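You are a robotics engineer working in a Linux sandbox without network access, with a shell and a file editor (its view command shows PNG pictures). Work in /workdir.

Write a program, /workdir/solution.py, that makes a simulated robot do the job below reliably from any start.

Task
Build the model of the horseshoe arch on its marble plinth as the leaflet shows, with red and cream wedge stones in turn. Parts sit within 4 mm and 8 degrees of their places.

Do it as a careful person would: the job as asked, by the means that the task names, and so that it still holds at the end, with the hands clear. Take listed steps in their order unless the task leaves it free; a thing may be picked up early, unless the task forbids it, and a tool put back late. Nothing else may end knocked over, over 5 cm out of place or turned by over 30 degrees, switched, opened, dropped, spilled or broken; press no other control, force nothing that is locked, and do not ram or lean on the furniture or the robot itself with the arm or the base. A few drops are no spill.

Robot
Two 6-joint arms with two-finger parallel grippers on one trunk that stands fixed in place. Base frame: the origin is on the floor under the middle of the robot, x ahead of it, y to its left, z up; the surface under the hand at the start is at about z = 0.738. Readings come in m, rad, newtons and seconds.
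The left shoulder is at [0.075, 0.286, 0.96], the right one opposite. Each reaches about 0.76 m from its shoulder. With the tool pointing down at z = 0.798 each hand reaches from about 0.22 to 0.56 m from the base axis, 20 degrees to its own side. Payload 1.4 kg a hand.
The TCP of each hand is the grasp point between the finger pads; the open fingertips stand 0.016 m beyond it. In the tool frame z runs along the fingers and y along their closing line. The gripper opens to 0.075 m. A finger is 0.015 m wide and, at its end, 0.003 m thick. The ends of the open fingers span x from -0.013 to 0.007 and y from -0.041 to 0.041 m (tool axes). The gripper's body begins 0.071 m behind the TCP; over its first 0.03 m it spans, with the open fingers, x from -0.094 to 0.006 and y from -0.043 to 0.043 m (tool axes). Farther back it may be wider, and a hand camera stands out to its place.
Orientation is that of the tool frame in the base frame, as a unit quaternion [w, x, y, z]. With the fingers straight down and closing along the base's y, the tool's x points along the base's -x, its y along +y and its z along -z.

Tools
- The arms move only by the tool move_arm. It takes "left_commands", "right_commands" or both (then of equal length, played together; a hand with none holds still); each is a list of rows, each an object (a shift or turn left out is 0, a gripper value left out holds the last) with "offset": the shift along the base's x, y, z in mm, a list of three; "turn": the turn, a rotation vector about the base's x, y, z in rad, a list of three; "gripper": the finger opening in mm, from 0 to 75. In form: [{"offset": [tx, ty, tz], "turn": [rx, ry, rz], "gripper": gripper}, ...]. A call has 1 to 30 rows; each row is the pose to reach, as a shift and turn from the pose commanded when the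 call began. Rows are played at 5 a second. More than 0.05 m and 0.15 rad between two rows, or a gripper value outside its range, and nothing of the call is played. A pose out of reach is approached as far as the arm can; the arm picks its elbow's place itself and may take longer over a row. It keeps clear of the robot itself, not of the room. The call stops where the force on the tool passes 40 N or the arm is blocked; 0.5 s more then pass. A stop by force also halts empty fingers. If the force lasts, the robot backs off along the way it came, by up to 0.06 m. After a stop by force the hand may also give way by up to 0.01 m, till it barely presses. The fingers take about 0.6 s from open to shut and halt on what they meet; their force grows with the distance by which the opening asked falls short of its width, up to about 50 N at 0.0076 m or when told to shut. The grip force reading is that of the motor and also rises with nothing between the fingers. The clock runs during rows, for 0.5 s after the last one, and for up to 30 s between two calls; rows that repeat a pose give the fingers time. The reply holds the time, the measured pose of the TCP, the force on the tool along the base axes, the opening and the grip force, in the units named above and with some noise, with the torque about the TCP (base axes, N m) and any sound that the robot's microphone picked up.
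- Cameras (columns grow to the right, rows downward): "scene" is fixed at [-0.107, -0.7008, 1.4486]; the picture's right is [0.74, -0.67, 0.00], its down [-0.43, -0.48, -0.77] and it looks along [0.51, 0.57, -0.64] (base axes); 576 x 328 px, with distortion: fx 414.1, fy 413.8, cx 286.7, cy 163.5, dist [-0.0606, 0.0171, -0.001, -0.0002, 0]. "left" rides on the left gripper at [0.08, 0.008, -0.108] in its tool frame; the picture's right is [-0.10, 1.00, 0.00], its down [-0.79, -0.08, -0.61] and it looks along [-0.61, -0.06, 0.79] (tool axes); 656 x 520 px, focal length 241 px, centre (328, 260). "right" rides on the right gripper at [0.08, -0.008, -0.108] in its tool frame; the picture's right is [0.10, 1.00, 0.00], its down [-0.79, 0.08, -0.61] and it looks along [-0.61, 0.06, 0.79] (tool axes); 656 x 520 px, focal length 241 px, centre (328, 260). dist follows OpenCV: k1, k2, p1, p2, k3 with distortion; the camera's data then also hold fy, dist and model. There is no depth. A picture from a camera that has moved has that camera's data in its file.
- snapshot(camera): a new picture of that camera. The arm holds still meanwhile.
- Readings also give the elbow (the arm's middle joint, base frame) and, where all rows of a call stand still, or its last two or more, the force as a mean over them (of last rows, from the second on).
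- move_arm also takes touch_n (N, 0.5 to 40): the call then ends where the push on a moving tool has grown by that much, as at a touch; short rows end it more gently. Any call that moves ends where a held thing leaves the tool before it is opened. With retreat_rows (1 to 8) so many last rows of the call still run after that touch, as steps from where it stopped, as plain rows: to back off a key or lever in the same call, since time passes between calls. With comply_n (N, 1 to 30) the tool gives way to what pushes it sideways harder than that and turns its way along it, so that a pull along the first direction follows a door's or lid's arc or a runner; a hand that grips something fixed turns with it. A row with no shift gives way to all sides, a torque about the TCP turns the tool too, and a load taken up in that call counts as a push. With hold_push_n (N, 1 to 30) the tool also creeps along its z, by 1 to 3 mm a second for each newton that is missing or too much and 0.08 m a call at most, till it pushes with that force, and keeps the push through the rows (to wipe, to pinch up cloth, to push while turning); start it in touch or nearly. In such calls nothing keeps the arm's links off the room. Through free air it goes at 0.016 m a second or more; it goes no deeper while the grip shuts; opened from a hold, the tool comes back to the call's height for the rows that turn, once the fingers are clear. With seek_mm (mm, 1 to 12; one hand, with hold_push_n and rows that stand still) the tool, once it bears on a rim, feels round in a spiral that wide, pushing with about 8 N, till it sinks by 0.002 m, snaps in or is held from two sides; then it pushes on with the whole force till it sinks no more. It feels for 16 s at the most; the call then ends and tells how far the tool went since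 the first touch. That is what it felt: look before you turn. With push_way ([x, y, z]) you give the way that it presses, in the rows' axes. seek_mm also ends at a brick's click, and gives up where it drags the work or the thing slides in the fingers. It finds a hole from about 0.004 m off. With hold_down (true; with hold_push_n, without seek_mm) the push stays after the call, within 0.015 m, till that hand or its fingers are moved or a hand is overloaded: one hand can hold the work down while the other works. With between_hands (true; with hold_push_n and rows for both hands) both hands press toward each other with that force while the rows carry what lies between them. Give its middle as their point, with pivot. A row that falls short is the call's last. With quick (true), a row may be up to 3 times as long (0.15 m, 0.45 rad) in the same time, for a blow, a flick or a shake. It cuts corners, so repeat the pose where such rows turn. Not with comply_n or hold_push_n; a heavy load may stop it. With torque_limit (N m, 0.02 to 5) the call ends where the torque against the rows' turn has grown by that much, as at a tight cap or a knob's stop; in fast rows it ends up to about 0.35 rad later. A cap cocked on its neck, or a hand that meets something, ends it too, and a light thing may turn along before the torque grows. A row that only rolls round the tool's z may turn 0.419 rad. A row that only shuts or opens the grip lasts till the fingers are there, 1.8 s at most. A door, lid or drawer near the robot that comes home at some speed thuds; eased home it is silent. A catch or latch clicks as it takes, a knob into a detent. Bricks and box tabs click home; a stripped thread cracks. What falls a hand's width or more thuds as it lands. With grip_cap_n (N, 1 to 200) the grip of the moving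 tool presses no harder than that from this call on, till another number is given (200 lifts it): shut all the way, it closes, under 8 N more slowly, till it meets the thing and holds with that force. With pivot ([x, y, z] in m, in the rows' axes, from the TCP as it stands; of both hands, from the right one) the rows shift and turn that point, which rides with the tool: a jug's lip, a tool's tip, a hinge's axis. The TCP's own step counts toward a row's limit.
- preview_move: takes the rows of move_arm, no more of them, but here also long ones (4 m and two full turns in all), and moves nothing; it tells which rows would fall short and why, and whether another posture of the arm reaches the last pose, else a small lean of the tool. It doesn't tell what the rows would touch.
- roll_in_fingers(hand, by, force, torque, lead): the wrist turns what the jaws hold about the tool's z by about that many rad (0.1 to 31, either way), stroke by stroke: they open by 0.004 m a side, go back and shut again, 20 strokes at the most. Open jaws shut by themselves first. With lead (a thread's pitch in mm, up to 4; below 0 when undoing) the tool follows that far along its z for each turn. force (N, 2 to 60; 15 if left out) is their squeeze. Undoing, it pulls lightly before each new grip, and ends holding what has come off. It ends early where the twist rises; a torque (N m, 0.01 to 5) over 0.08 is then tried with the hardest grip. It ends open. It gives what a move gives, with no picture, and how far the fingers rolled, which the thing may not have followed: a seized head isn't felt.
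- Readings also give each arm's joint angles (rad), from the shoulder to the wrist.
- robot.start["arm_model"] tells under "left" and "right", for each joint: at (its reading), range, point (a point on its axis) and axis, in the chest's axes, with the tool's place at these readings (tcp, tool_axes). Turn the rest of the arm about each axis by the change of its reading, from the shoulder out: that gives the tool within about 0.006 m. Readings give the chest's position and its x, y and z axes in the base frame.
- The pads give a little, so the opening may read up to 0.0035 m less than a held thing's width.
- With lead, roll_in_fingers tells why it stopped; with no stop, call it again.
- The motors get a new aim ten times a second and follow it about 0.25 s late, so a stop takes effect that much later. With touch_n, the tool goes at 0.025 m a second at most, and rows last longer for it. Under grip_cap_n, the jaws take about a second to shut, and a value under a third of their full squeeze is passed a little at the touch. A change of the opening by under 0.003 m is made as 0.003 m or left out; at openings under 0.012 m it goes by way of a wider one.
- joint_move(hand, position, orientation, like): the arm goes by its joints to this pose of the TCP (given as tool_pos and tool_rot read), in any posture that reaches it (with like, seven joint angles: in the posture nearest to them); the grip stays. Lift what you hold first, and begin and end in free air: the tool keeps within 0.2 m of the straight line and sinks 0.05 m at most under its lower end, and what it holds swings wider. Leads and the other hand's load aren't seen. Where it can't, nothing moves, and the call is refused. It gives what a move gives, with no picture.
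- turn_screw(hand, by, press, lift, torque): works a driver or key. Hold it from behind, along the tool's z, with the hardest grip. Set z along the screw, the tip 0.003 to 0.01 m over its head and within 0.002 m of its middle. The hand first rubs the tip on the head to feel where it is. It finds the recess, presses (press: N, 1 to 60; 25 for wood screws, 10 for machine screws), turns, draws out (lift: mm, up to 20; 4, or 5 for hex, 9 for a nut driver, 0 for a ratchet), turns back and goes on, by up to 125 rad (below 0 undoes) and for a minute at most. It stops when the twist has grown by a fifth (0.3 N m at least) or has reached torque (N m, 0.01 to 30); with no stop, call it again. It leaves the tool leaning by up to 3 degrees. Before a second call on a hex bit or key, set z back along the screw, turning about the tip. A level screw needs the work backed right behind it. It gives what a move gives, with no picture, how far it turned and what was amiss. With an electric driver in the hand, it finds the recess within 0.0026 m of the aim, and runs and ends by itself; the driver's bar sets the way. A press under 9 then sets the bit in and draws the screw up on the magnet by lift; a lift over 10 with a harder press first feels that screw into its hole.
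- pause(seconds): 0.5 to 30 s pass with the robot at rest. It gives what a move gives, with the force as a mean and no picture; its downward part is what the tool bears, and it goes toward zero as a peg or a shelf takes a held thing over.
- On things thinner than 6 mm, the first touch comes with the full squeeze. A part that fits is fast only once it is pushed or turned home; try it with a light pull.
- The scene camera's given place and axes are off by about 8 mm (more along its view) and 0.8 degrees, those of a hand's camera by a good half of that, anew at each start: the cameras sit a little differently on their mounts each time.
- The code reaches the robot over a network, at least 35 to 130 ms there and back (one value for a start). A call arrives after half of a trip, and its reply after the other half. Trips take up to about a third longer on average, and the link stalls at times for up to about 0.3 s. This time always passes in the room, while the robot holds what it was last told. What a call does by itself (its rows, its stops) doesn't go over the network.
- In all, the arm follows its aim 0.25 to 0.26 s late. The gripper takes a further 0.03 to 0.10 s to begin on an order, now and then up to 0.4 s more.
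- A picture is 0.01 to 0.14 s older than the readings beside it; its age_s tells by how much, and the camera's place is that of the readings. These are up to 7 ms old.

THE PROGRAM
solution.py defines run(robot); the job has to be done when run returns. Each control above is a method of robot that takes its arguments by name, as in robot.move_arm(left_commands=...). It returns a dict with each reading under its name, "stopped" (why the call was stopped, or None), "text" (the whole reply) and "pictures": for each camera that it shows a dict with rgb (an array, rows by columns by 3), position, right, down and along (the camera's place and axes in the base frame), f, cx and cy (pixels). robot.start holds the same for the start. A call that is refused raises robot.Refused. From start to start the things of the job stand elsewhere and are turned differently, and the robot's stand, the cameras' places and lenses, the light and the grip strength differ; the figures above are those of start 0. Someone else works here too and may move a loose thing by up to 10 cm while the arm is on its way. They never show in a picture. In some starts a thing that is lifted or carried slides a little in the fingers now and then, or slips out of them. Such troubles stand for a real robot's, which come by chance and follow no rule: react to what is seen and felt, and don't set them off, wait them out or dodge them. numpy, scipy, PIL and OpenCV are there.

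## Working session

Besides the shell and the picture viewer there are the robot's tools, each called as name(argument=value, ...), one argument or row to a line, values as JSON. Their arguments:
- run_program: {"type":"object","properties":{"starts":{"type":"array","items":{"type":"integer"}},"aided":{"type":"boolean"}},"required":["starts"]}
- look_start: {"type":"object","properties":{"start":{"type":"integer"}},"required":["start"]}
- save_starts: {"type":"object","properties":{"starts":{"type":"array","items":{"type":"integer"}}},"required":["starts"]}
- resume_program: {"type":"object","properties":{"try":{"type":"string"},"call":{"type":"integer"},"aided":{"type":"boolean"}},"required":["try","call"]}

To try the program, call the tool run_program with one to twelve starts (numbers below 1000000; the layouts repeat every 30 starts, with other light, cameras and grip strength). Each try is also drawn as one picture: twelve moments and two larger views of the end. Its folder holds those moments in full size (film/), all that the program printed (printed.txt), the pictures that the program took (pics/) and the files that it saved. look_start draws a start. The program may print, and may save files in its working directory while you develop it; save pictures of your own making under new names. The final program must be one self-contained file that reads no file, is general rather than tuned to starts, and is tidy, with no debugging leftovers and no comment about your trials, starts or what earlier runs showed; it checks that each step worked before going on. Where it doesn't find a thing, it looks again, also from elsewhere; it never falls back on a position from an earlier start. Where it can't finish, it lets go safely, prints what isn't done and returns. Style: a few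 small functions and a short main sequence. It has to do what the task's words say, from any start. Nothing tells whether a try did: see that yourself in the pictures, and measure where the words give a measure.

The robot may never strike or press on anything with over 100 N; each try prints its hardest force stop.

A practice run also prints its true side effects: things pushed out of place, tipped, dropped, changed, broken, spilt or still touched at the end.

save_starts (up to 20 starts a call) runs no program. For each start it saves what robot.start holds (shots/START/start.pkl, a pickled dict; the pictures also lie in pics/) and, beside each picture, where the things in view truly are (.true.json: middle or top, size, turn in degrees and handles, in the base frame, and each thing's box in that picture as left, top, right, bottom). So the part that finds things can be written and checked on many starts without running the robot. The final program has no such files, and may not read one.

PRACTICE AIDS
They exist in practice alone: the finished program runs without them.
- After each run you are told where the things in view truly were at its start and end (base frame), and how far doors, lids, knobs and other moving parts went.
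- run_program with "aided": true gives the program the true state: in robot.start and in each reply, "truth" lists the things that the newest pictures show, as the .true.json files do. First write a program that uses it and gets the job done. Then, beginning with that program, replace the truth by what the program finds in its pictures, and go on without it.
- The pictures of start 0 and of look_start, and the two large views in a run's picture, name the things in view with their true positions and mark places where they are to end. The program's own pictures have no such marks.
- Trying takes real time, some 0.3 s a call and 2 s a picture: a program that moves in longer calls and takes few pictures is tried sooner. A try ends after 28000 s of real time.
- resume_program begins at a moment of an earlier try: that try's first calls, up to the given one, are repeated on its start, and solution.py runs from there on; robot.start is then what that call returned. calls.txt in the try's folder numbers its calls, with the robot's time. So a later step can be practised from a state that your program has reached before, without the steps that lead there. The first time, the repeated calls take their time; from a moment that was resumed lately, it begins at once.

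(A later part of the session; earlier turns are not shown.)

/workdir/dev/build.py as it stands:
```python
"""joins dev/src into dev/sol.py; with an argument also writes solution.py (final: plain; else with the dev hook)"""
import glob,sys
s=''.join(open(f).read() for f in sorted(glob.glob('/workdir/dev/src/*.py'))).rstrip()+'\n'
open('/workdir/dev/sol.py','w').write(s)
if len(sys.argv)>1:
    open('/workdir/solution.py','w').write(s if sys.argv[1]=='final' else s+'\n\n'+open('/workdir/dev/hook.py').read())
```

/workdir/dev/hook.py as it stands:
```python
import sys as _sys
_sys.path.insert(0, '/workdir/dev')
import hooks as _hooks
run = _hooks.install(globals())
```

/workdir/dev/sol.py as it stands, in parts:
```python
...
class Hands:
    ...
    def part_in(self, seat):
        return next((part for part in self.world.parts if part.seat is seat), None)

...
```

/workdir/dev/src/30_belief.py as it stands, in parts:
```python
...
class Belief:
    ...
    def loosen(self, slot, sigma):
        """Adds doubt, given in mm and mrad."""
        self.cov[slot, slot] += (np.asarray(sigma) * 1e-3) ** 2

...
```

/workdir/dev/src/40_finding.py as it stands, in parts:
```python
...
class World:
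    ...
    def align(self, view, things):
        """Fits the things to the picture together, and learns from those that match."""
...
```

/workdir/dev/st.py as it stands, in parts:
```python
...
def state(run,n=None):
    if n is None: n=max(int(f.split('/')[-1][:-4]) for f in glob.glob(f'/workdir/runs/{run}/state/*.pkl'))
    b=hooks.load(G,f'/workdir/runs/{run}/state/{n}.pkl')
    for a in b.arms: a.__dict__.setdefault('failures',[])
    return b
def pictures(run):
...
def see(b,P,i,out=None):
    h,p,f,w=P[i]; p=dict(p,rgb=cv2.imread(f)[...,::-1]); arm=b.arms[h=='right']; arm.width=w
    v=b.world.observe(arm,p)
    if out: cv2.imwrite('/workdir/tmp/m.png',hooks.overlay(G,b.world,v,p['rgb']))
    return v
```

```bash
cd /workdir; cut -c1-150 runs/017_start9/log.txt | head -190
```

```text
 719  1661    2  == advance
 719  1661    2  inspect [left] 
 719  1661    2   look_at [460.  34. 950.] [left] [ 210.   45. 1008.] 
 721  1666    3    pic1 l off [ 1.8 -0.5  2.7] [-7.  4. -5.] w41.6 n18 mar 0.95/0.1 red 0.42/0.7 red 0.73/0.4 LOW red[460.  33.] 
 721  1666    3   look_at [460.  26. 937.] None [ 210.   45. 1008.] 
 723  1669    3    pic2 l off [1.5 0.2 6.4] [-11. -13.   4.] w41.6 n18 mar 0.93/0.2 cre 0.32/0.4 red 0.78/0.6  
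 723  1669    3   look_at [460.  35. 918.] None [ 210.   45. 1008.] 
 725  1671    4    pic3 l off [ 0.6 -3.8  2.8] [-11.  -8.  -9.] w41.6 n18 mar 0.80/0.5 red 0.68/0.7 cre 0.82/0.7 LOW red[463. 108.] 
 725  1671    4   look_at [460.  35. 918.] None [ 210.   44. 1008.] 
 728  1680    5    pic4 r off [ 0.4 -0.2  3.9] [13. -3. -1.] w41.6 n18 mar 0.84/0.4 cre 0.72/0.7 red 0.94/0.4  
 728  1680    5   forget red[463. 109.] 
 728  1680    5   !! SETBACK the red wedge stone is not on its seat
 728  1680    5  PRINT Trying again: the red wedge stone is not on its seat
 728  1680    5  == advance
 728  1680    5  look_at [463. 109. 753.] 
 728  1680    5  look_at [ 287. -416.  753.] 
 730  1684    9   pic5 r off [2.7 3.  3.1] [ 15. -13.  10.] w41.6 n17 mar 0.60/0.2 foo 0.85/0.3  
 730  1684    9  look_at [310. 463. 753.] 
 733  1692   10   pic6 l off [-0.2 -0.2  3.5] [-11. -12.  -1.] w41.6 n17 mar 0.57/0.3 foo 0.81/0.8  
 733  1692   10  look_at [ 587. -424.  753.] 
 736  1698   12   pic7 r off [-0.8  2.   4.5] [12. -5.  5.] w41.6 n17  
 736  1698   13  look_at [610. 455. 753.] 
 739  1706   14   pic8 l off [1.4 1.  5.8] [-14. -16.  -4.] w41.6 n17  
 739  1706   14  look_at [258.  25. 753.] 
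 741  1713   28   pic9 l off [ 1.6 -1.4  5.3] [-11.  -0.   4.] w41.6 n17 mar 0.84/0.4 cre 0.93/0.3 red 0.79/0.6  
 741  1713   28  look_at [578.  16. 753.] 
 741  1713   28  look_at [ 422. -620.  753.] 
 744  1732   30   pic10 r off [-1.3  2.9  5. ] [13. -1. -6.] w41.6 n17  
 744  1732   30  look_at [455. 660. 753.] 
 747  1739   31   pic11 l off [-0.4  0.4  5.4] [-13.  -6.  -3.] w41.6 n17  
 747  1739   31  look_at [ 287. -416.  753.] 
 750  1744   31   pic12 r off [-0.6  0.3  4.7] [ 1. -5. -2.] w41.6 n17 mar 0.63/0.5 spr 0.66/0.1 cap 0.51/0.4  
 750  1744   31  look_at [310. 463. 753.] 
 753  1749   34   pic13 l off [ 1.2 -2.2  5.7] [-20.  -9.  -3.] w41.6 n17  
 753  1749   34  look_at [ 587. -424.  753.] 
 756  1757   36   pic14 r off [-0.8 -0.   6.9] [ 7. -4. -9.] w41.6 n17 mar 0.70/0.2 sha 0.88/0.2 foo 0.76/0.3  
 756  1757   36  look_at [610. 455. 753.] 
 759  1764   38   pic15 l off [-2.1  0.   5.6] [-9. -4.  1.] w41.6 n17 mar 0.73/0.1  
 759  1764   38  look_at [258.  25. 753.] 
 762  1773   57   pic16 r off [0.4 0.8 5.6] [ 10. -10.  -0.] w41.6 n17 mar 0.88/0.4 cre 0.96/0.6 red 0.79/0.5  
 762  1773   57  look_at [578.  16. 753.] 
 762  1773   57  look_at [ 422. -620.  753.] 
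 764  1797   75   pic17 r off [-0.2  3.5  5.3] [ 11. -13.   8.] w41.6 n17  
 764  1797   75  look_at [455. 660. 753.] 
 767  1819   76   pic18 l off [ 2.2 -2.4  4.5] [-16.  -3.  -5.] w41.6 n17  
 767  1819   76  push_home red[457. -42.] 
 770  1829   77   pic19 r off [1.3 0.2 5.4] [-1. -8. -4.] w0.0 n17 mar 0.79/0.3 red 0.59/0.8 spr 0.62/0.4  
 772  1833   77   pic20 r off [-0.8  2.2  3.2] [ 9. -5.  6.] w0.0 n17 mar 0.81/0.3 red 0.66/0.7 spr 0.61/0.5  
 774  1837   78   pic21 r off [0.4 0.6 1.4] [ 5. -7.  0.] w0.0 n17 mar 0.83/0.3 red 0.59/0.6 spr 0.56/0.4  
 776  1844   78   inspect [right] 
 776  1844   78    look_at [459.  25. 953.] [right] [ 210.   43. 1008.] 
 778  1850   78     pic22 r off [ 1.5 -1.   3.1] [12.  4.  3.] w0.0 n17 mar 0.67/0.2 red 0.84/0.8 cre 0.91/0.5  
 778  1850   79    look_at [457. -29. 940.] None [ 210.   43. 1008.] 
 780  1853   79     pic23 r off [ 1.1  0.5 -1.1] [4. 2. 1.] w0.0 n17 mar 0.60/0.3 cre 0.74/0.3 red 0.92/0.3  
 780  1853   79    look_at [457. -29. 940.] None [ 210.   43. 1008.] 
 783  1862   80     pic24 l off [-0.3  0.2  4.7] [-11.  -7.   3.] w41.6 n17 mar 0.95/0.2 cre 0.90/0.6 red 0.82/0.7 LOW springer[463. 101.] 
 783  1862   80    look_at [457. -29. 940.] None [ 210.   43. 1008.] 
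 786  1871   81     pic25 r off [-1.   0.   3.3] [ 6. -0.  3.] w0.0 n17 mar 0.85/0.4 cre 0.67/0.6 red 0.96/0.3  
 786  1871   81     arch s8[0.6,-1.3,0.9]0m95 s9[2.6,-0.,,0.6]3m80 s11[1.7,-0.7,0.1]1m92 s12[-3.5,-0.1,-1.3]1m69 s13[1.2,-0.3,-1.,]1m94 s14[-1.7,-1.1,
 786  1871   81   -> True
 786  1871   81  == advance
 786  1871   81  set_aside red[459.  33.] 
 786  1871   81   plan_transfer [left right] [red[459.  33.]] [] 
 786  1871   82    -> [[St(red [459.  33. 979.]) St(red [313. 263. 751.])] [411]]
 786  1871   82   pick St(red [459.  33. 979.]) 411 left tilt 54 grip [-5.  0. 11.] w30 cost 3.0 q [ 20.  33.  68.  61.  37. -64.]
 789  1883   83    pic26 l off [0.6 1.  4.3] [-11.  -7.   6.] w44.6 n17 red 0.79/0.6 cre 0.78/0.6  
 792  1890   84    pic27 l off [ 0.1 -2.8  2.3] [-14.  -5.  -4.] w44.6 n17 mar 0.82/0.0 cre 0.79/0.6 red 0.60/0.4  
 794  1894   84    pic28 l off [ 0.  -1.7  1.5] [-10.  -0.   0.] w44.6 n17 mar 0.66/0.0 cre 0.69/0.6 red 0.79/0.4  
 798  1900   84    pic29 l off [-0.9  0.   1.1] [ 3. -5. -1.] w29.6 n17 red 0.76/0.6 cre 0.81/0.6  load [ 1.1  0.   1.  -0.4 -7.7  0.8]
 798  1900   84   plan_transfer [left right] [red[458.  34.]] [] 
 798  1900   85    -> [[St(red [ 458.   34. 1018.]) St(red [313. 263. 751.])] [600]]
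 798  1900   85   place St(red [313. 263. 751.]) 600 left tilt 26 grip [-3.4 -0.  14. ] w30 cost 3.1 q [-20.  32. 131.  26.  66.  69.]
 801  1910   86    pic30 l off [ 0.2 -1.5  2.8] [ -7. -12. -12.] w29.6 n17 mar 0.46/0.2 red 0.70/0.7 foo 0.81/0.5  load [ 0.8  0.1  1.4 -3.2 -5.3 -2. 
 805  1917   92    pic31 l off [-0.4 -0.9  0.9] [-8.  2. -3.] w41.6 n17 mar 0.46/0.2 red 0.67/1.0 foo 0.82/0.5  
 805  1917   92   -> True
 805  1917   92  == advance
 805  1917   92  set_aside cream[461.  61.] 
 805  1917   92   plan_transfer [left right] [cream[461.  61.]] [] 
 805  1917   93    -> [[St(cream [461.  61. 974.]) St(cream [ 347. -266.  751.])] [649]]
 805  1917   93   pick St(cream [461.  61. 974.]) 649 right tilt 46 grip [ 0. -0.  4.] w30 cost 2.0 q [ 33.  37.  62.  49.  54. -39.]
 808  1934   94    pic32 r off [ 0.7  1.2 -2.9] [-3.  8. -2.] w43.8 n17 cre 0.89/0.4 cre 0.31/0.5 LOW cream[459.   5.] 
 811  1941   94    pic33 r off [0.3 1.  2.6] [ 4. -7.  4.] w43.8 n17 cre 0.37/0.5 red 0.79/0.6 LOW cream[459.   5.] 
 813  1945   95    pic34 r off [ 0.3 -0.1 -1.1] [-1.  2. -1.] w43.8 n17 cre 0.36/0.5 red 0.77/0.6 LOW cream[459.   5.] 
 817  1950   95    pic35 r off [-0.2 -1.  -0.6] [-7.  3. -3.] w29.6 n17 cre 0.88/0.8 red 0.56/0.4 LOW cream[459.   5.] load [-0.  -0.1  0.4 -3.1 -3.  
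 817  1950   95   plan_transfer [left right] [cream[461.  65.]] [] 
 817  1950   95    -> [[St(cream [ 461.   65. 1014.]) St(cream [ 347. -266.  751.])] [1201]]
 817  1950   95   place St(cream [ 347. -266.  751.]) 1201 right tilt 14 grip [-0.1  0.1  3. ] w30 cost 3.0 q [ 23.  31. 126.  28. 102. -63.]
 819  1957   98    pic36 r off [1.5 3.6 0.7] [11. -2. -8.] w29.6 n17 cre 0.96/0.8  load [ 0.1 -0.1  0.7 -2.2  0.2  3.4]
 823  1964  100    pic37 r off [-1.2  0.8 -1.7] [6. 7. 2.] w41.6 n17 cre 0.98/1.0  
 823  1964  100   -> True
 823  1964  100  == advance
 823  1964  100  set_aside cream[459.   5.] 
 823  1964  100   plan_transfer [left right] [cream[459.   5.]] [] 
 823  1964  104    -> [[St(cream [459.   5. 974.]) St(cream [245. 421. 751.])] [407]]
 823  1964  104   pick St(cream [459.   5. 974.]) 407 left tilt 59 grip [-5.  0. 11.] w30 cost 2.9 q [ 22.  36.  66.  58.  33. -62.]
 826  1982  105    pic38 l off [ 1.9  2.1 -2.4] [6. 7. 6.] w44.6 n17 cre 0.47/0.7 red 0.68/0.5  
 829  1990  105    pic39 l off [ 0.1 -1.3  2.3] [-3. -6. -1.] w44.6 n17 cre 0.50/0.3 tym 0.88/0.3  
 831  1994  106    pic40 l off [-0.3 -0.1  3.8] [-4. -8. -4.] w44.6 n17 cre 0.50/0.4 tym 0.86/0.3  
 835  1999  106    pic41 l off [ 1.2  2.4 -0.8] [4. 1. 6.] w29.6 n17 cre 0.79/0.9 red 0.37/0.3 LOW red[461.  83.] load [-0.6 -0.   0.2  1.1 13.8 -8.3]
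 835  1999  106   plan_transfer [left right] [cream[460.   3.]] [] 
 835  1999  106    -> [[St(cream [ 460.    3. 1010.]) St(cream [245. 421. 751.])] [600]]
 835  1999  106   place St(cream [245. 421. 751.]) 600 left tilt 1 grip [-6.4  0.1 14.1] w30 cost 3.0 q [-32.  24. 130.  26.  90.  -1.]
 837  2007  108    pic42 l off [ 1.8 -1.8  1.6] [ -7.  -7. -11.] w29.6 n17 mar 0.28/0.1 cre 0.87/0.9 red 0.72/1.0  load [ -0.6  -0.    0.3  -2.5  13. 
 841  2013  112    pic43 l off [-0.9 -1.  -1.2] [-9.  3. -1.] w41.6 n17 mar 0.17/0.1 cre 0.74/1.0 red 0.70/1.0  
 841  2013  112   -> True
 841  2013  112  == advance
 841  2013  112  set_aside red[461.  83.] 
 841  2013  112   plan_transfer [left right] [red[461.  83.]] [] 
 841  2013  113    -> [[St(red [461.  83. 960.]) St(red [ 314. -133.  751.])] [645]]
 841  2013  113   pick St(red [461.  83. 960.]) 645 right tilt 50 grip [0. 0. 4.] w30 cost 2.1 q [ 34.  38.  65.  40.  52. -37.]
 844  2028  114    pic44 r off [ 1.1 -0.3 -1.1] [-6. 10. -5.] w44.6 n17 red 0.71/0.5 tym 0.95/0.2  
 847  2035  114    pic45 r off [ 0.5 -0.2 -0.7] [-1.  1. -2.] w44.6 n17 red 0.47/0.5 cre 0.21/0.4  
 851  2040  114    pic46 r off [-0.1 -1.1 -2.2] [-7.  2. -3.] w29.6 n17 red 0.92/0.8 cre 0.86/0.2  load [-1.  -0.1  1.2  5.7 -3.7 -3.2]
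 851  2040  114   plan_transfer [left right] [red[462.  93.]] [] 
 851  2040  115    -> [[St(red [462.  93. 984.]) St(red [ 314. -133.  751.])] [1201]]
 851  2040  115   place St(red [ 314. -133.  751.]) 1201 right tilt 10 grip [-0.9  0.1  2.4] w30 cost 3.0 q [ 30.  25. 129.  21.  98.  65.]
 853  2048  116    pic47 r off [0.6 1.3 3.5] [9. 2. 6.] w29.6 n17 mar 0.69/0.4 red 0.92/0.8 cre 0.75/0.9  load [-1.1 -0.1  1.3  7.7 -4.6 -3.6]
 857  2054  117    pic48 r off [-2.5 -1.  -1.3] [-0.  5.  1.] w41.6 n17 mar 0.70/0.3 red 0.83/1.0 cre 0.70/0.7  
 857  2054  117   -> True
 857  2054  117  == advance
 857  2054  117  set_aside red[457. -16.] 
 857  2054  117   plan_transfer [left right] [red[457. -16.]] [] 
 857  2054  118    -> [[St(red [457. -16. 962.]) St(red [303. 359. 751.])] [46]]
 857  2054  118   pick St(red [457. -16. 962.]) 46 left tilt 44 grip [0. 0. 4.] w30 cost 2.4 q [ 30.  38.  62.  57.  50. -52.]
 860  2068  120    pic49 l off [1.8 0.4 0.9] [ 3. -1.  2.] w44.6 n17 mar 0.45/0.0 red 0.57/0.5 tym 0.89/0.5  
 863  2075  120    pic50 l off [ 0.2 -0.2 -0.3] [ 1. -1.  2.] w44.6 n17 mar 0.76/0.0 red 0.41/0.5 tym 0.77/0.6  
 867  2080  121    pic51 l off [-0.4  1.2  0.1] [4. 1. 4.] w29.6 n17 red 0.90/0.8 cre 0.52/0.3  load [0.2 0.1 6.2 7.7 9.8 0.2]
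 867  2080  121   plan_transfer [left right] [red[457. -28.]] [] 
 867  2080  121    -> [[St(red [457. -28. 983.]) St(red [303. 359. 751.])] [600]]
 867  2080  121   place St(red [303. 359. 751.]) 600 left tilt 5 grip [-5.7 -0.1  4.7] w30 cost 3.0 q [-15.  23. 132.  21.  91.  16.]
 869  2089  123    pic52 l off [-1.  -3.5 -1.1] [-12.   7. -12.] w29.6 n17 mar 0.40/0.2 red 0.80/0.8 cre 0.78/1.0  load [ 0.4  0.   6.  11.   6.2  3.6
 873  2095  125    pic53 l off [-0.7 -0.6 -0.5] [-7.  5. -1.] w41.6 n17 mar 0.37/0.2 red 0.75/1.0 cre 0.84/1.0  
 873  2095  125   -> True
 873  2095  125  == advance
 873  2095  125  set_aside cream[462. 101.] 
 873  2095  125   plan_transfer [left right] [cream[462. 101.]] [] 
 873  2095  134    -> [[St(cream [462. 101. 941.]) St(cream [240. 229. 751.])] [112]]
 873  2095  134   pick St(cream [462. 101. 941.]) 112 left tilt 12 grip [0. 0. 9.] w30 cost 2.2 q [ 16.  34.  69.  74.  77. 105.]
 875  2111  134    pic54 l off [1.1 1.9 2.4] [-1. -5.  4.] w44.6 n17 mar 0.83/0.2 cre 0.87/1.0 tym 0.95/0.5  
 878  2118  135    pic55 l off [0.3 0.  1.5] [-6. -4.  0.] w44.6 n17 mar 0.84/0.2 cre 0.86/1.0 tym 0.99/0.6  
 882  2122  135    pic56 l off [-0.9 -0.3 -3.9] [ 1.  4. -0.] w29.6 n17 mar 0.93/0.2 cre 0.95/0.7 spr 0.32/0.2  load [ 0.  -0.  -0.  -8.4 -7.1  4. ]
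 882  2122  135   plan_transfer [left right] [cream[462. 113.]] [] 
 882  2122  135    -> [[St(cream [462. 113. 958.]) St(cream [297. 120. 751.])] [600]]
 882  2122  135   place St(cream [297. 120. 751.]) 600 left tilt 33 grip [-1.2  0.   9.6] w30 cost 3.1 q [ 11.  41. 120.  31.  59.  69.]
 884  2127  136    pic57 l off [2.8 1.9 1.2] [ 10. -11.   2.] w29.6 n17 mar 0.63/0.4 cre 0.96/0.7 sha 0.71/0.3  load [-0.   0.   0.  -7.8 -7.2  1.7]
 888  2133  140    pic58 l off [-1.9 -0.1 -2.1] [-0.  9.  1.] w41.6 n17 mar 0.62/0.4 cre 0.74/1.0 sha 0.68/0.3  
 888  2133  140   -> True
 888  2133  140  == advance
 888  2133  140  set_aside cream[456. -32.] 
 888  2133  140   plan_transfer [left right] [cream[456. -32.]] [] 
 888  2133  140    -> [[St(cream [456. -32. 942.]) St(cream [259.  37. 751.])] [43]]
 888  2133  140   pick St(cream [456. -32. 942.]) 43 left tilt 42 grip [0. 0. 4.] w30 cost 2.0 q [ 32.  40.  62.  54.  53. -50.]
 891  2147  142    pic59 l off [ 0.8  1.2 -3.5] [7. 5. 4.] w44.6 n17 cre 0.22/0.5 tym 0.95/0.5  
 894  2154  142    pic60 l off [-0.2 -1.1  0.7] [-1. -3. -1.] w44.6 n17 cre 0.53/0.4 tym 0.86/0.6  
 898  2159  142    pic61 l off [0.8 1.5 0.5] [ 1. -3.  4.] w29.5 n17 cre 0.91/0.7 tym 0.99/0.5  load [-5.5  0.1  5.3  2.1  0.8  3.3]
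 898  2159  142   plan_transfer [left right] [cream[457. -50.]] [] 
 898  2159  142    -> [[St(cream [457. -50. 964.]) St(cream [359. 178. 751.])] [600]]
 898  2159  142   place St(cream [359. 178. 751.]) 600 left tilt 22 grip [-4.  -0.2 -1.3] w30 cost 3.1 q [ 27.  25. 130.  12. 107.  56.]
 900  2168  145    find_plinth 
 900  2168  145    pic62 l off [ 0.  -1.7  2.3] [-5.  9. -6.] w29.5 n17 mar 0.48/0.3 cre 0.87/0.7 cre 0.90/0.8  load [-5.6  0.   5.7  3.5 -1.4  4.6]
 904  2175  145    find_plinth 
 904  2175  147    pic63 l off [-1.  -0.3 -2.4] [-3.  9. -4.] w41.5 n17 mar 0.45/0.3 cre 0.90/1.0 cre 0.92/0.8  
 904  2175  147   -> True
 904  2175  147  == advance
 904  2175  147  plan_transfer [left right] [red[ 314. -133.] red[304. 359.] red[312. 265.]] [seat10] 
 904  2175  148   -> [[St(red [304. 359. 751.]) St(red [463. 106. 918.])] [111]]
 904  2175  148  pick St(red [304. 359. 751.]) 111 left tilt 26 grip [0. 0. 9.] w30 cost 1.8 q [-18.  51.  95.  59.  86.  11.]
 906  2182  148   pic64 l off [1.6 0.  3.3] [ 6. -2. -5.] w44.5 n17 mar 0.35/0.2 red 0.69/1.0 cre 0.83/1.0  
 909  2189  148   pic65 l off [-0.2 -0.2  0.4] [-3. -2. -2.] w44.5 n17 mar 0.08/0.1 red 0.86/1.0 cre 0.81/1.0  
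 912  2193  149   pic66 l off [ 1.   0.2 -3.2] [-2. -3. -1.] w29.5 n17 mar 0.32/0.2 red 0.73/0.9 cre 0.81/1.0  load [ 0.2  0.  -0.2 -3.7 11.8  3.5]
 912  2193  149  == advance
 912  2193  149  plan_transfer [left right] [red[305. 360.]] [seat10] 
 912  2193  149   -> [[St(red [305. 360. 787.]) St(red [463. 106. 918.])] [600]]
 912  2193  149  place St(red [463. 106. 918.]) 600 left tilt 25 grip [0.2 0.  8.8] w30 cost 3.8 q [ 10.  33.  82.  61.  64. 100.]
 914  2198  150   pic67 l off [-3.1  2.7 13.2] [-13.  -8.   2.] w29.5 n17 mar 0.94/0.2 red 0.88/0.9 spr 0.23/0.2  load [ 0.1  0.  -0.2 -6.1 20.8  2.7]
 917  2205  150   !! SETBACK the arm fell short
 917  2205  150  PRINT Trying again: the arm fell short
 917  2205  150  == advance
 917  2205  150  END seat 0 foot [-0.2 -0.5  0.3] 0.5
 917  2205  150  END seat 1 foot [0.  0.9 0.2] 0.5
 917  2205  150  END seat 2 shaft [0.2 0.7 0. ] 0.2
 917  2205  150  END seat 3 shaft [-0.1 -0.4 -0.4] 0.4
 917  2205  150  END seat 4 capital [0.5 0.3 0.1] 0.4
 917  2205  150  END seat 5 capital [-0.3  0.4  0.2] 0.3
 917  2205  150  END seat 6 springer [ 0.6 -0.1 -0.1] 0.8
 917  2205  150  END seat 7 springer [-0.1  0.2  0. ] 0.3
 917  2205  150  END seat 8 tympanum [ 0.5 -0.2  0.2] 0.4
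 917  2205  150  END seat 9 red [2.6 0.1 0.5] 2.6
```

```bash
cd /workdir; ls runs/017_start9 runs/017_start9/film; cat dev/mont.py; cat dev/ed.py; cat dev/st.py; tail -5 runs/017_start9/calls.txt | cut -c1-300
```

```text
runs/017_start9:
calls.txt
film
film.png
log.txt
ov
pics
printed.txt
replies.pkl
solution.py
state

runs/017_start9/film:
00_0s.png
01_57s.png
02_120s.png
03_206s.png
04_328s.png
05_517s.png
06_794s.png
07_981s.png
08_1218s.png
09_1498s.png
10_1850s.png
11_2205s.png
"""mont.py RUN pics... [crop=x,y,w,h] [raw] [cols=n] [s=scale]-> tmp/m.png"""
import sys,cv2,numpy as np,glob
run=sys.argv[1]; a=sys.argv[2:]; o=dict(x.split('=') for x in a if '=' in x)
x,y,w,h=map(int,o.get('crop','228,160,200,200').split(',')); cols=int(o.get('cols',3)); s=float(o.get('s',2))
ims=[]
for n in [int(v) for v in a if v.isdigit()]:
    if 'raw' in a:
        f=[f for f in sorted(glob.glob(f'/workdir/runs/{run}/pics/*.png')) if not f.split('/')[-1].startswith('000')][n-1]
        im=cv2.imread(f)[y:y+h,x:x+w]
    else: im=cv2.imread(f'/workdir/runs/{run}/ov/{n:03d}.jpg')[2*y:2*(y+h),2*x:2*(x+w)]
    im=cv2.resize(im,(int(w*s),int(h*s)),interpolation=cv2.INTER_CUBIC); cv2.putText(im,str(n),(3,14),0,.5,(255,255,0)); ims.append(im)
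cols=min(cols,len(ims)); ims+=[0*ims[0]]*(-len(ims)%cols)
cv2.imwrite('/workdir/tmp/m.png',np.vstack([np.hstack(ims[i:i+cols]) for i in range(0,len(ims),cols)]))
import glob
def F(n): return glob.glob(f'/workdir/dev/src/{n}_*.py')[0] if isinstance(n,int) else n
def sub(p,a,b):
    p=F(p); s=open(p).read(); assert s.count(a)==1,(p,a,s.count(a)); open(p,'w').write(s.replace(a,b))
def between(p,a,b,new):
    p=F(p); s=open(p).read(); assert s.count(a)==1,(a,s.count(a)); i=s.index(a); j=s.index(b,i+1) if b else len(s); open(p,'w').write(s[:i]+new+s[j:])
"""load a checkpoint: from st import *; b=state(run,n)"""
from ctl import *
import sol,hooks,glob,json,time
G=vars(sol)
def state(run,n=None):
    if n is None: n=max(int(f.split('/')[-1][:-4]) for f in glob.glob(f'/workdir/runs/{run}/state/*.pkl'))
    b=hooks.load(G,f'/workdir/runs/{run}/state/{n}.pkl')
    for a in b.arms: a.__dict__.setdefault('failures',[])
    return b
def pictures(run):
    st,L=replies(run); out={}; w={h:st[h+'_width'] for h in SIDES}
    files=[f for f in sorted(glob.glob(f'/workdir/runs/{run}/pics/*.png'),key=lambda f:int(f.split('/')[-1].split('_')[0])) if not f.split('/')[-1].startswith('000')]
    files=files[-sum(l[1]=='snapshot' for l in L):]
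    for n,name,kw,r in L:
        if name=='snapshot':
            h=kw['camera']; out[len(out)+1]=(h,r['pictures'][h],files[len(out)],w[h])
        else: w={h:r[h+'_width'] for h in SIDES}
    return out
def see(b,P,i,out=None):
    h,p,f,w=P[i]; p=dict(p,rgb=cv2.imread(f)[...,::-1]); arm=b.arms[h=='right']; arm.width=w
    v=b.world.observe(arm,p)
    if out: cv2.imwrite('/workdir/tmp/m.png',hooks.overlay(G,b.world,v,p['rgb']))
    return v
913 2198.2 s move_arm
914 2198.3 s snapshot
915 2202.4 s move_arm
916 2204.0 s move_arm
917 2205.2 s move_arm
```

```bash
cd /workdir/dev; export OMP_NUM_THREADS=1; python mont.py 017_start9 1 3 4 24 54 67 crop=178,60,300,300 s=1.6
```

```text
(no output)
```

View /workdir/tmp/m.png

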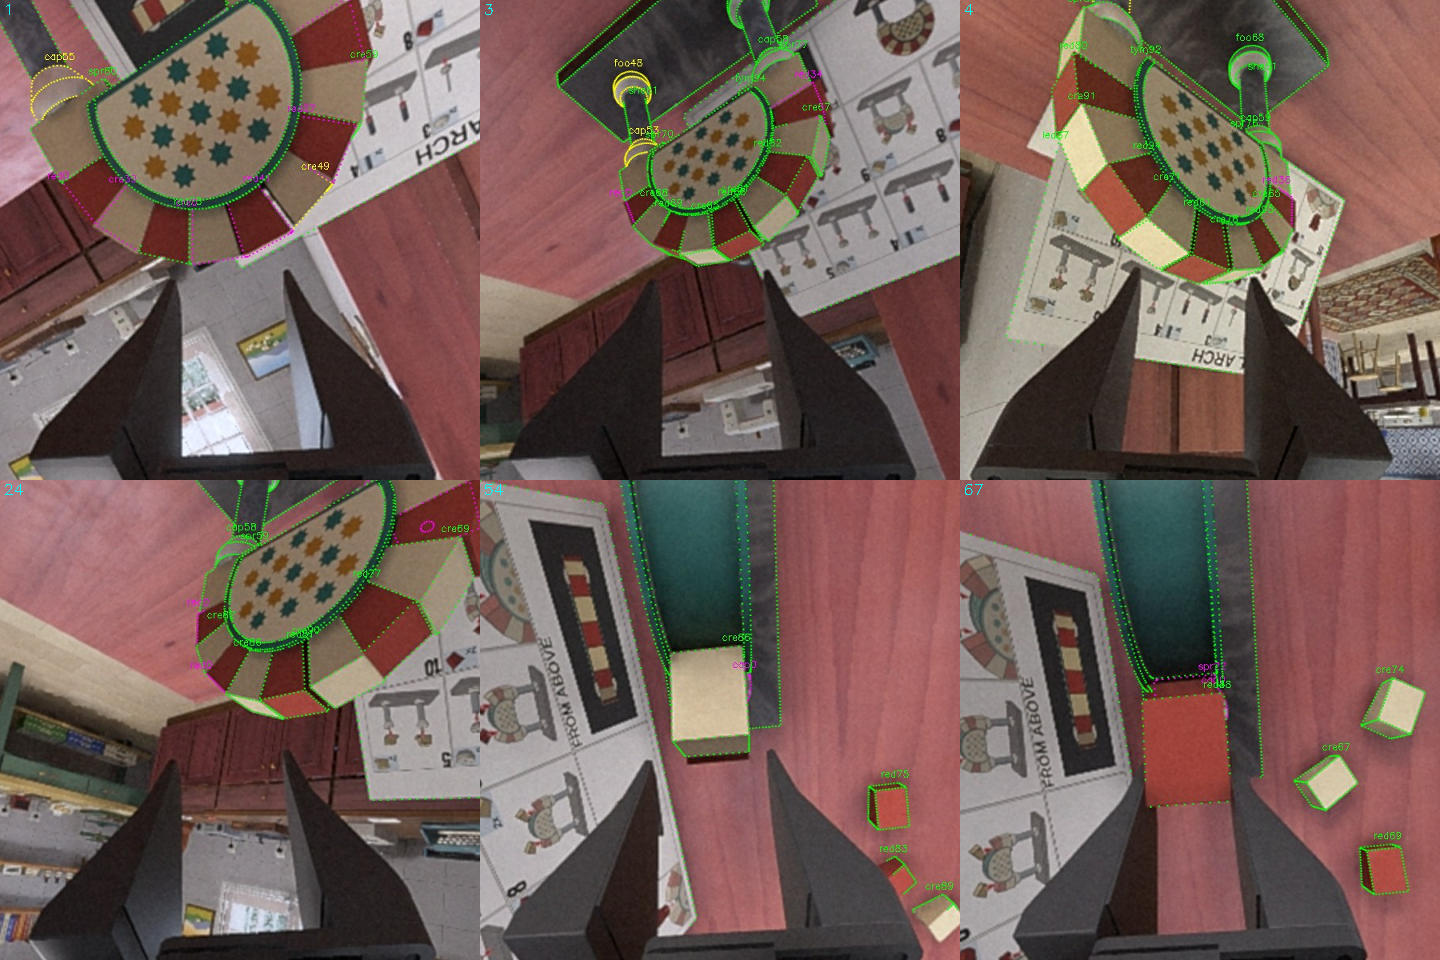

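```bash
cd /workdir/dev; export OMP_NUM_THREADS=1; python mont.py 017_start9 3 crop=320,70,90,90 s=7; cp ../tmp/m.png ../tmp/a.png; python mont.py 017_start9 4 crop=340,150,90,90 s=7; python -c "
import cv2,numpy as np
cv2.imwrite('/workdir/tmp/m.png',np.hstack([cv2.imread('/workdir/tmp/a.png'),cv2.imread('/workdir/tmp/m.png')]))"
```

```text
(no output)
```

View /workdir/tmp/m.png

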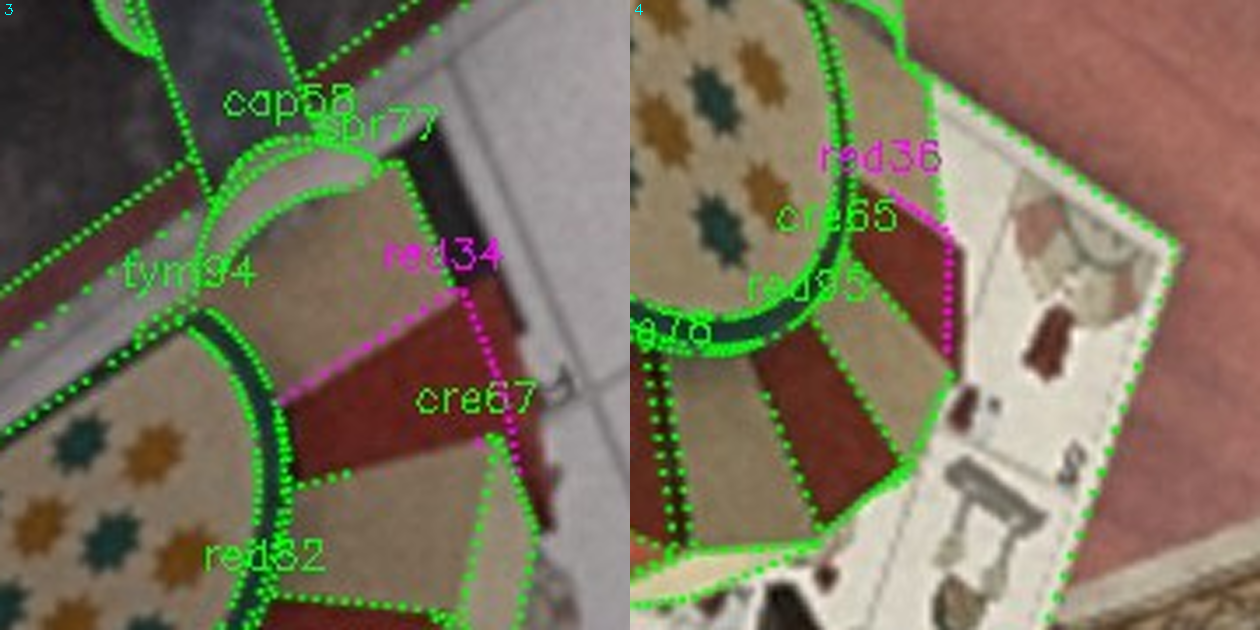

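```bash
cd /workdir/dev; export OMP_NUM_THREADS=1; python build.py; cat > t17.py <<'E'
from st import *
run='017_start9'
b=state(run,719); P=pictures(run); w=b.world
p=b.part_in(b.seats[10])
for i in (1,2,3,4):
    v=see(b,P,i)
    print(i,p.share,p.match)
    before=(w.belief.mean,w.belief.cov)
    for s in (0,.3,1,1,1):
        w.belief.mean,w.belief.cov=(a.copy() for a in before)
        w.belief.loosen(p.slot,s*5*p.seat.doubt); w.align(v,[p]); print('  ',s,round(p.share,2),p.match and round(p.match,2),w.belief.mean[p.slot]*1e3)
    w.belief.mean,w.belief.cov=before
E
python t17.py
```

```text
1 0.22916666666666666 0.2824458359634368
   0 0.26 0.31 [-2.1  0.4 -1.2 -3.2  8.4  1.9]
   0.3 0.48 0.94 [-6.6 -0.4  0.4 -4.7 12.6 -6. ]
   1 0.49 0.94 [-6.7 -0.5  0.4 -4.5 14.  -1.6]
   1 0.49 0.94 [-6.7 -0.5  0.4 -4.3 14.1 -1.3]
   1 0.49 0.94 [-6.7 -0.5  0.4 -4.5 14.1 -1.1]
2 0.16494845360824742 0.34555560944024943
   0 0.24 0.4 [-2.1  0.4 -1.2 -3.2  8.3  1.9]
   0.3 0.47 0.94 [ -6.5  -0.4   0.3  -4.9  13.8 -10.5]
   1 0.47 0.94 [-6.5 -0.6  0.4 -3.3 15.1 -6.9]
   1 0.47 0.94 [-6.5 -0.6  0.4 -3.4 15.1 -7.1]
   1 0.47 0.94 [-6.5 -0.6  0.4 -3.5 15.2 -6.9]
3 0.39285714285714285 0.3767996718426565
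   0 0.41 0.37 [-2.1  0.4 -1.2 -3.1  8.3  1.9]
   0.3 0.55 0.69 [-7.   1.  -0.2 -8.  18.   7.4]
   1 0.55 0.55 [  -7.1    0.2    0.6  -37.1 -100.5 -115.3]
   1 0.55 0.55 [  -7.1    0.2    0.6  -37.5 -100.5 -115.3]
   1 0.4 0.61 [ -7.2   1.1  -0.6 -29.8  15.4   4.6]
4 0.24742268041237114 0.3872090321792363
   0 0.21 0.36 [-2.1  0.4 -1.2 -3.1  8.3  2. ]
   0.3 0.38 0.92 [-5.3 -0.6  1.2 11.8 16.6  0.3]
   1 0.39 0.91 [-5.6 -0.5  1.3 13.7  8.6 -6.1]
   1 0.39 0.91 [-5.6 -0.5  1.3 13.7  9.3 -5.9]
   1 0.39 0.91 [-5.6 -0.5  1.3 14.1  9.8 -5.4]
```

```bash
cd /workdir/dev; export OMP_NUM_THREADS=1; grep " arch " ../runs/017_start9/log.txt | cut -c1-400; python mont.py 017_start9 25 26 28 29 32 38 crop=178,60,300,300 s=1.6
```

```text
 786  1871   81     arch s8[0.6,-1.3,0.9]0m95 s9[2.6,-0.,,0.6]3m80 s11[1.7,-0.7,0.1]1m92 s12[-3.5,-0.1,-1.3]1m69 s13[1.2,-0.3,-1.,]1m94 s14[-1.7,-1.1,-2.4]1m81 s15[2.7,0.3,-0.8]5m67 s16[-2.7,-0.4,-1.4]1m76 s17[0.9,-0.9,-0.2]2m69
```

View /workdir/tmp/m.png

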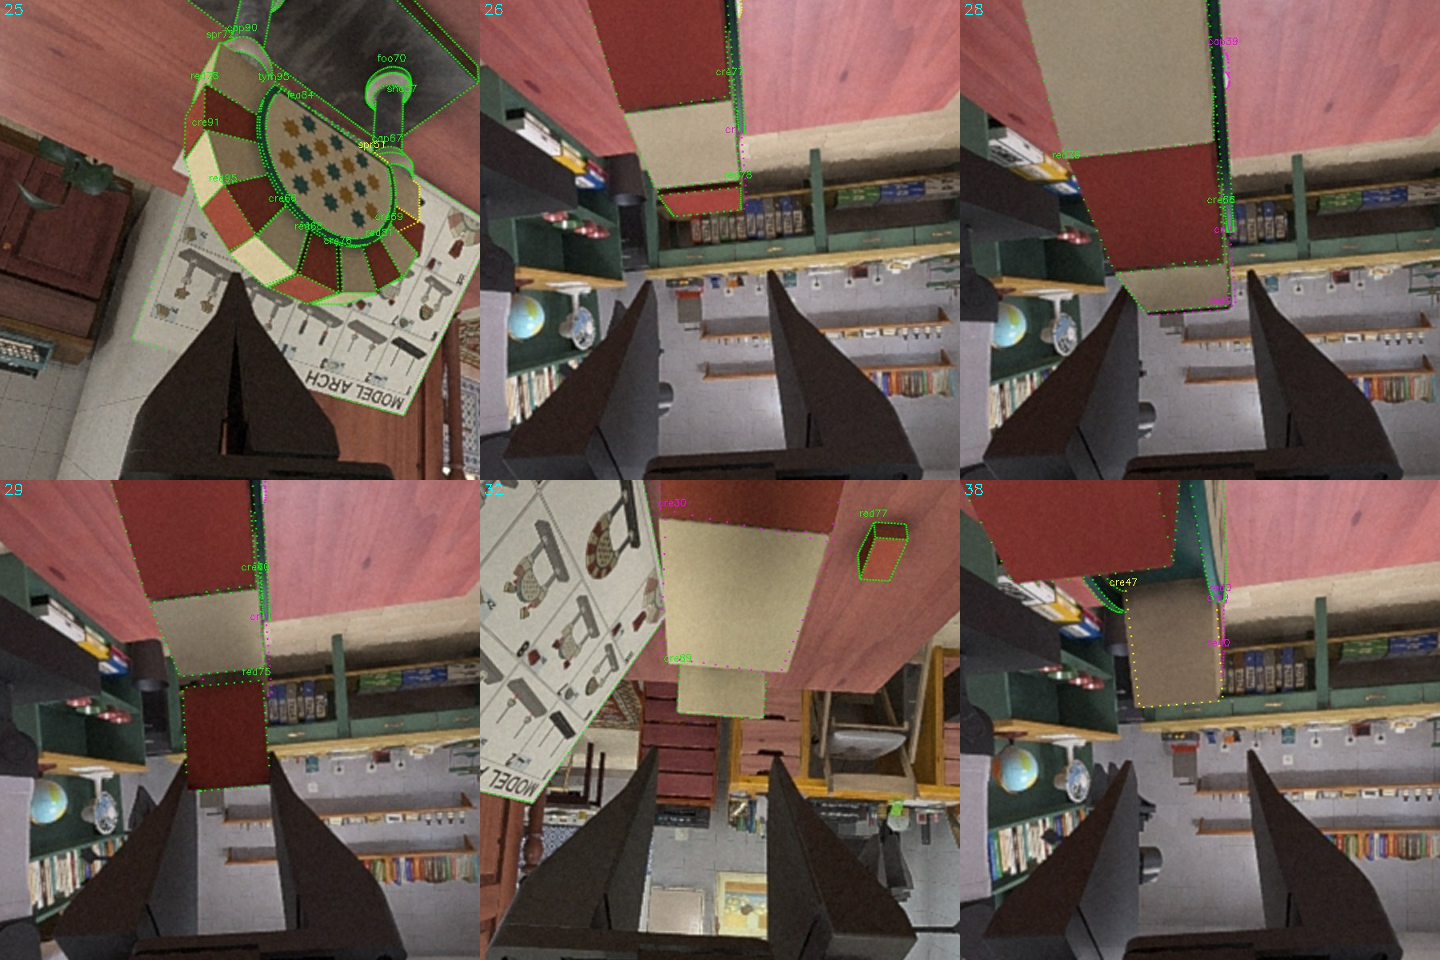

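```bash
cd /workdir/runs; for r in 010_* 015_* 017*; do echo $r $(stat -c %y $r/solution.py | cut -c12-19) $(stat -c %y $r/log.txt | cut -c12-19) $(tail -1 $r/printed.txt | cut -c1-100); done; grep -h "load \[" 015_*/log.txt | sed -E 's/mar [0-9./]+ //' | grep -oE "n[0-9]+ [a-z]{3} [0-9.]+/[0-9.]+" | awk '{split($3,a,"/"); k=$2; n[k]++; if(a[1]<0.57) lo[k]++; if(a[1]<0.42) vl[k]++; if(a[2]<0.35) sh[k]++} END{for(k in n) print k,n[k],lo[k]+0,vl[k]+0,sh[k]+0}'
```

```text
010_start32 01:14:12
010_start36 01:14:12
010_start37 01:14:30
010_start41 01:14:11
010_start43 01:14:31
010_start44 01:14:46
010_start46 01:14:29
010_start51 01:14:31
010_start55 01:14:11
015_start0 02:00:29 02:41:17
015_start12 02:00:30 02:37:41 113 setbacks; calls 755 pics 258 cpu 217 real 2231; Not in place: red wedge stone
015_start9 02:00:27 02:37:45 5 setbacks; calls 720 pics 281 cpu 149 real 2237; The arch is built.
017_start9 02:51:45 03:37:02 2 setbacks; calls 917 pics 67 cpu 150 real 2717; stopped by dev
cap 62 0 0 0
red 85 0 0 7
tym 20 0 0 0
foo 55 0 0 0
cre 106 17 16 2
spr 247 75 0 0
sha 55 0 0 0stat: cannot statx '010_start32/log.txt': No such file or directory
stat: cannot statx '010_start36/log.txt': No such file or directory
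stat: cannot statx '010_start37/log.txt': No such file or directory
stat: cannot statx '010_start41/log.txt': No such file or directory
stat: cannot statx '010_start43/log.txt': No such file or directory
stat: cannot statx '010_start44/log.txt': No such file or directory
stat: cannot statx '010_start46/log.txt': No such file or directory
stat: cannot statx '010_start51/log.txt': No such file or directory
stat: cannot statx '010_start55/log.txt': No such file or directory
```

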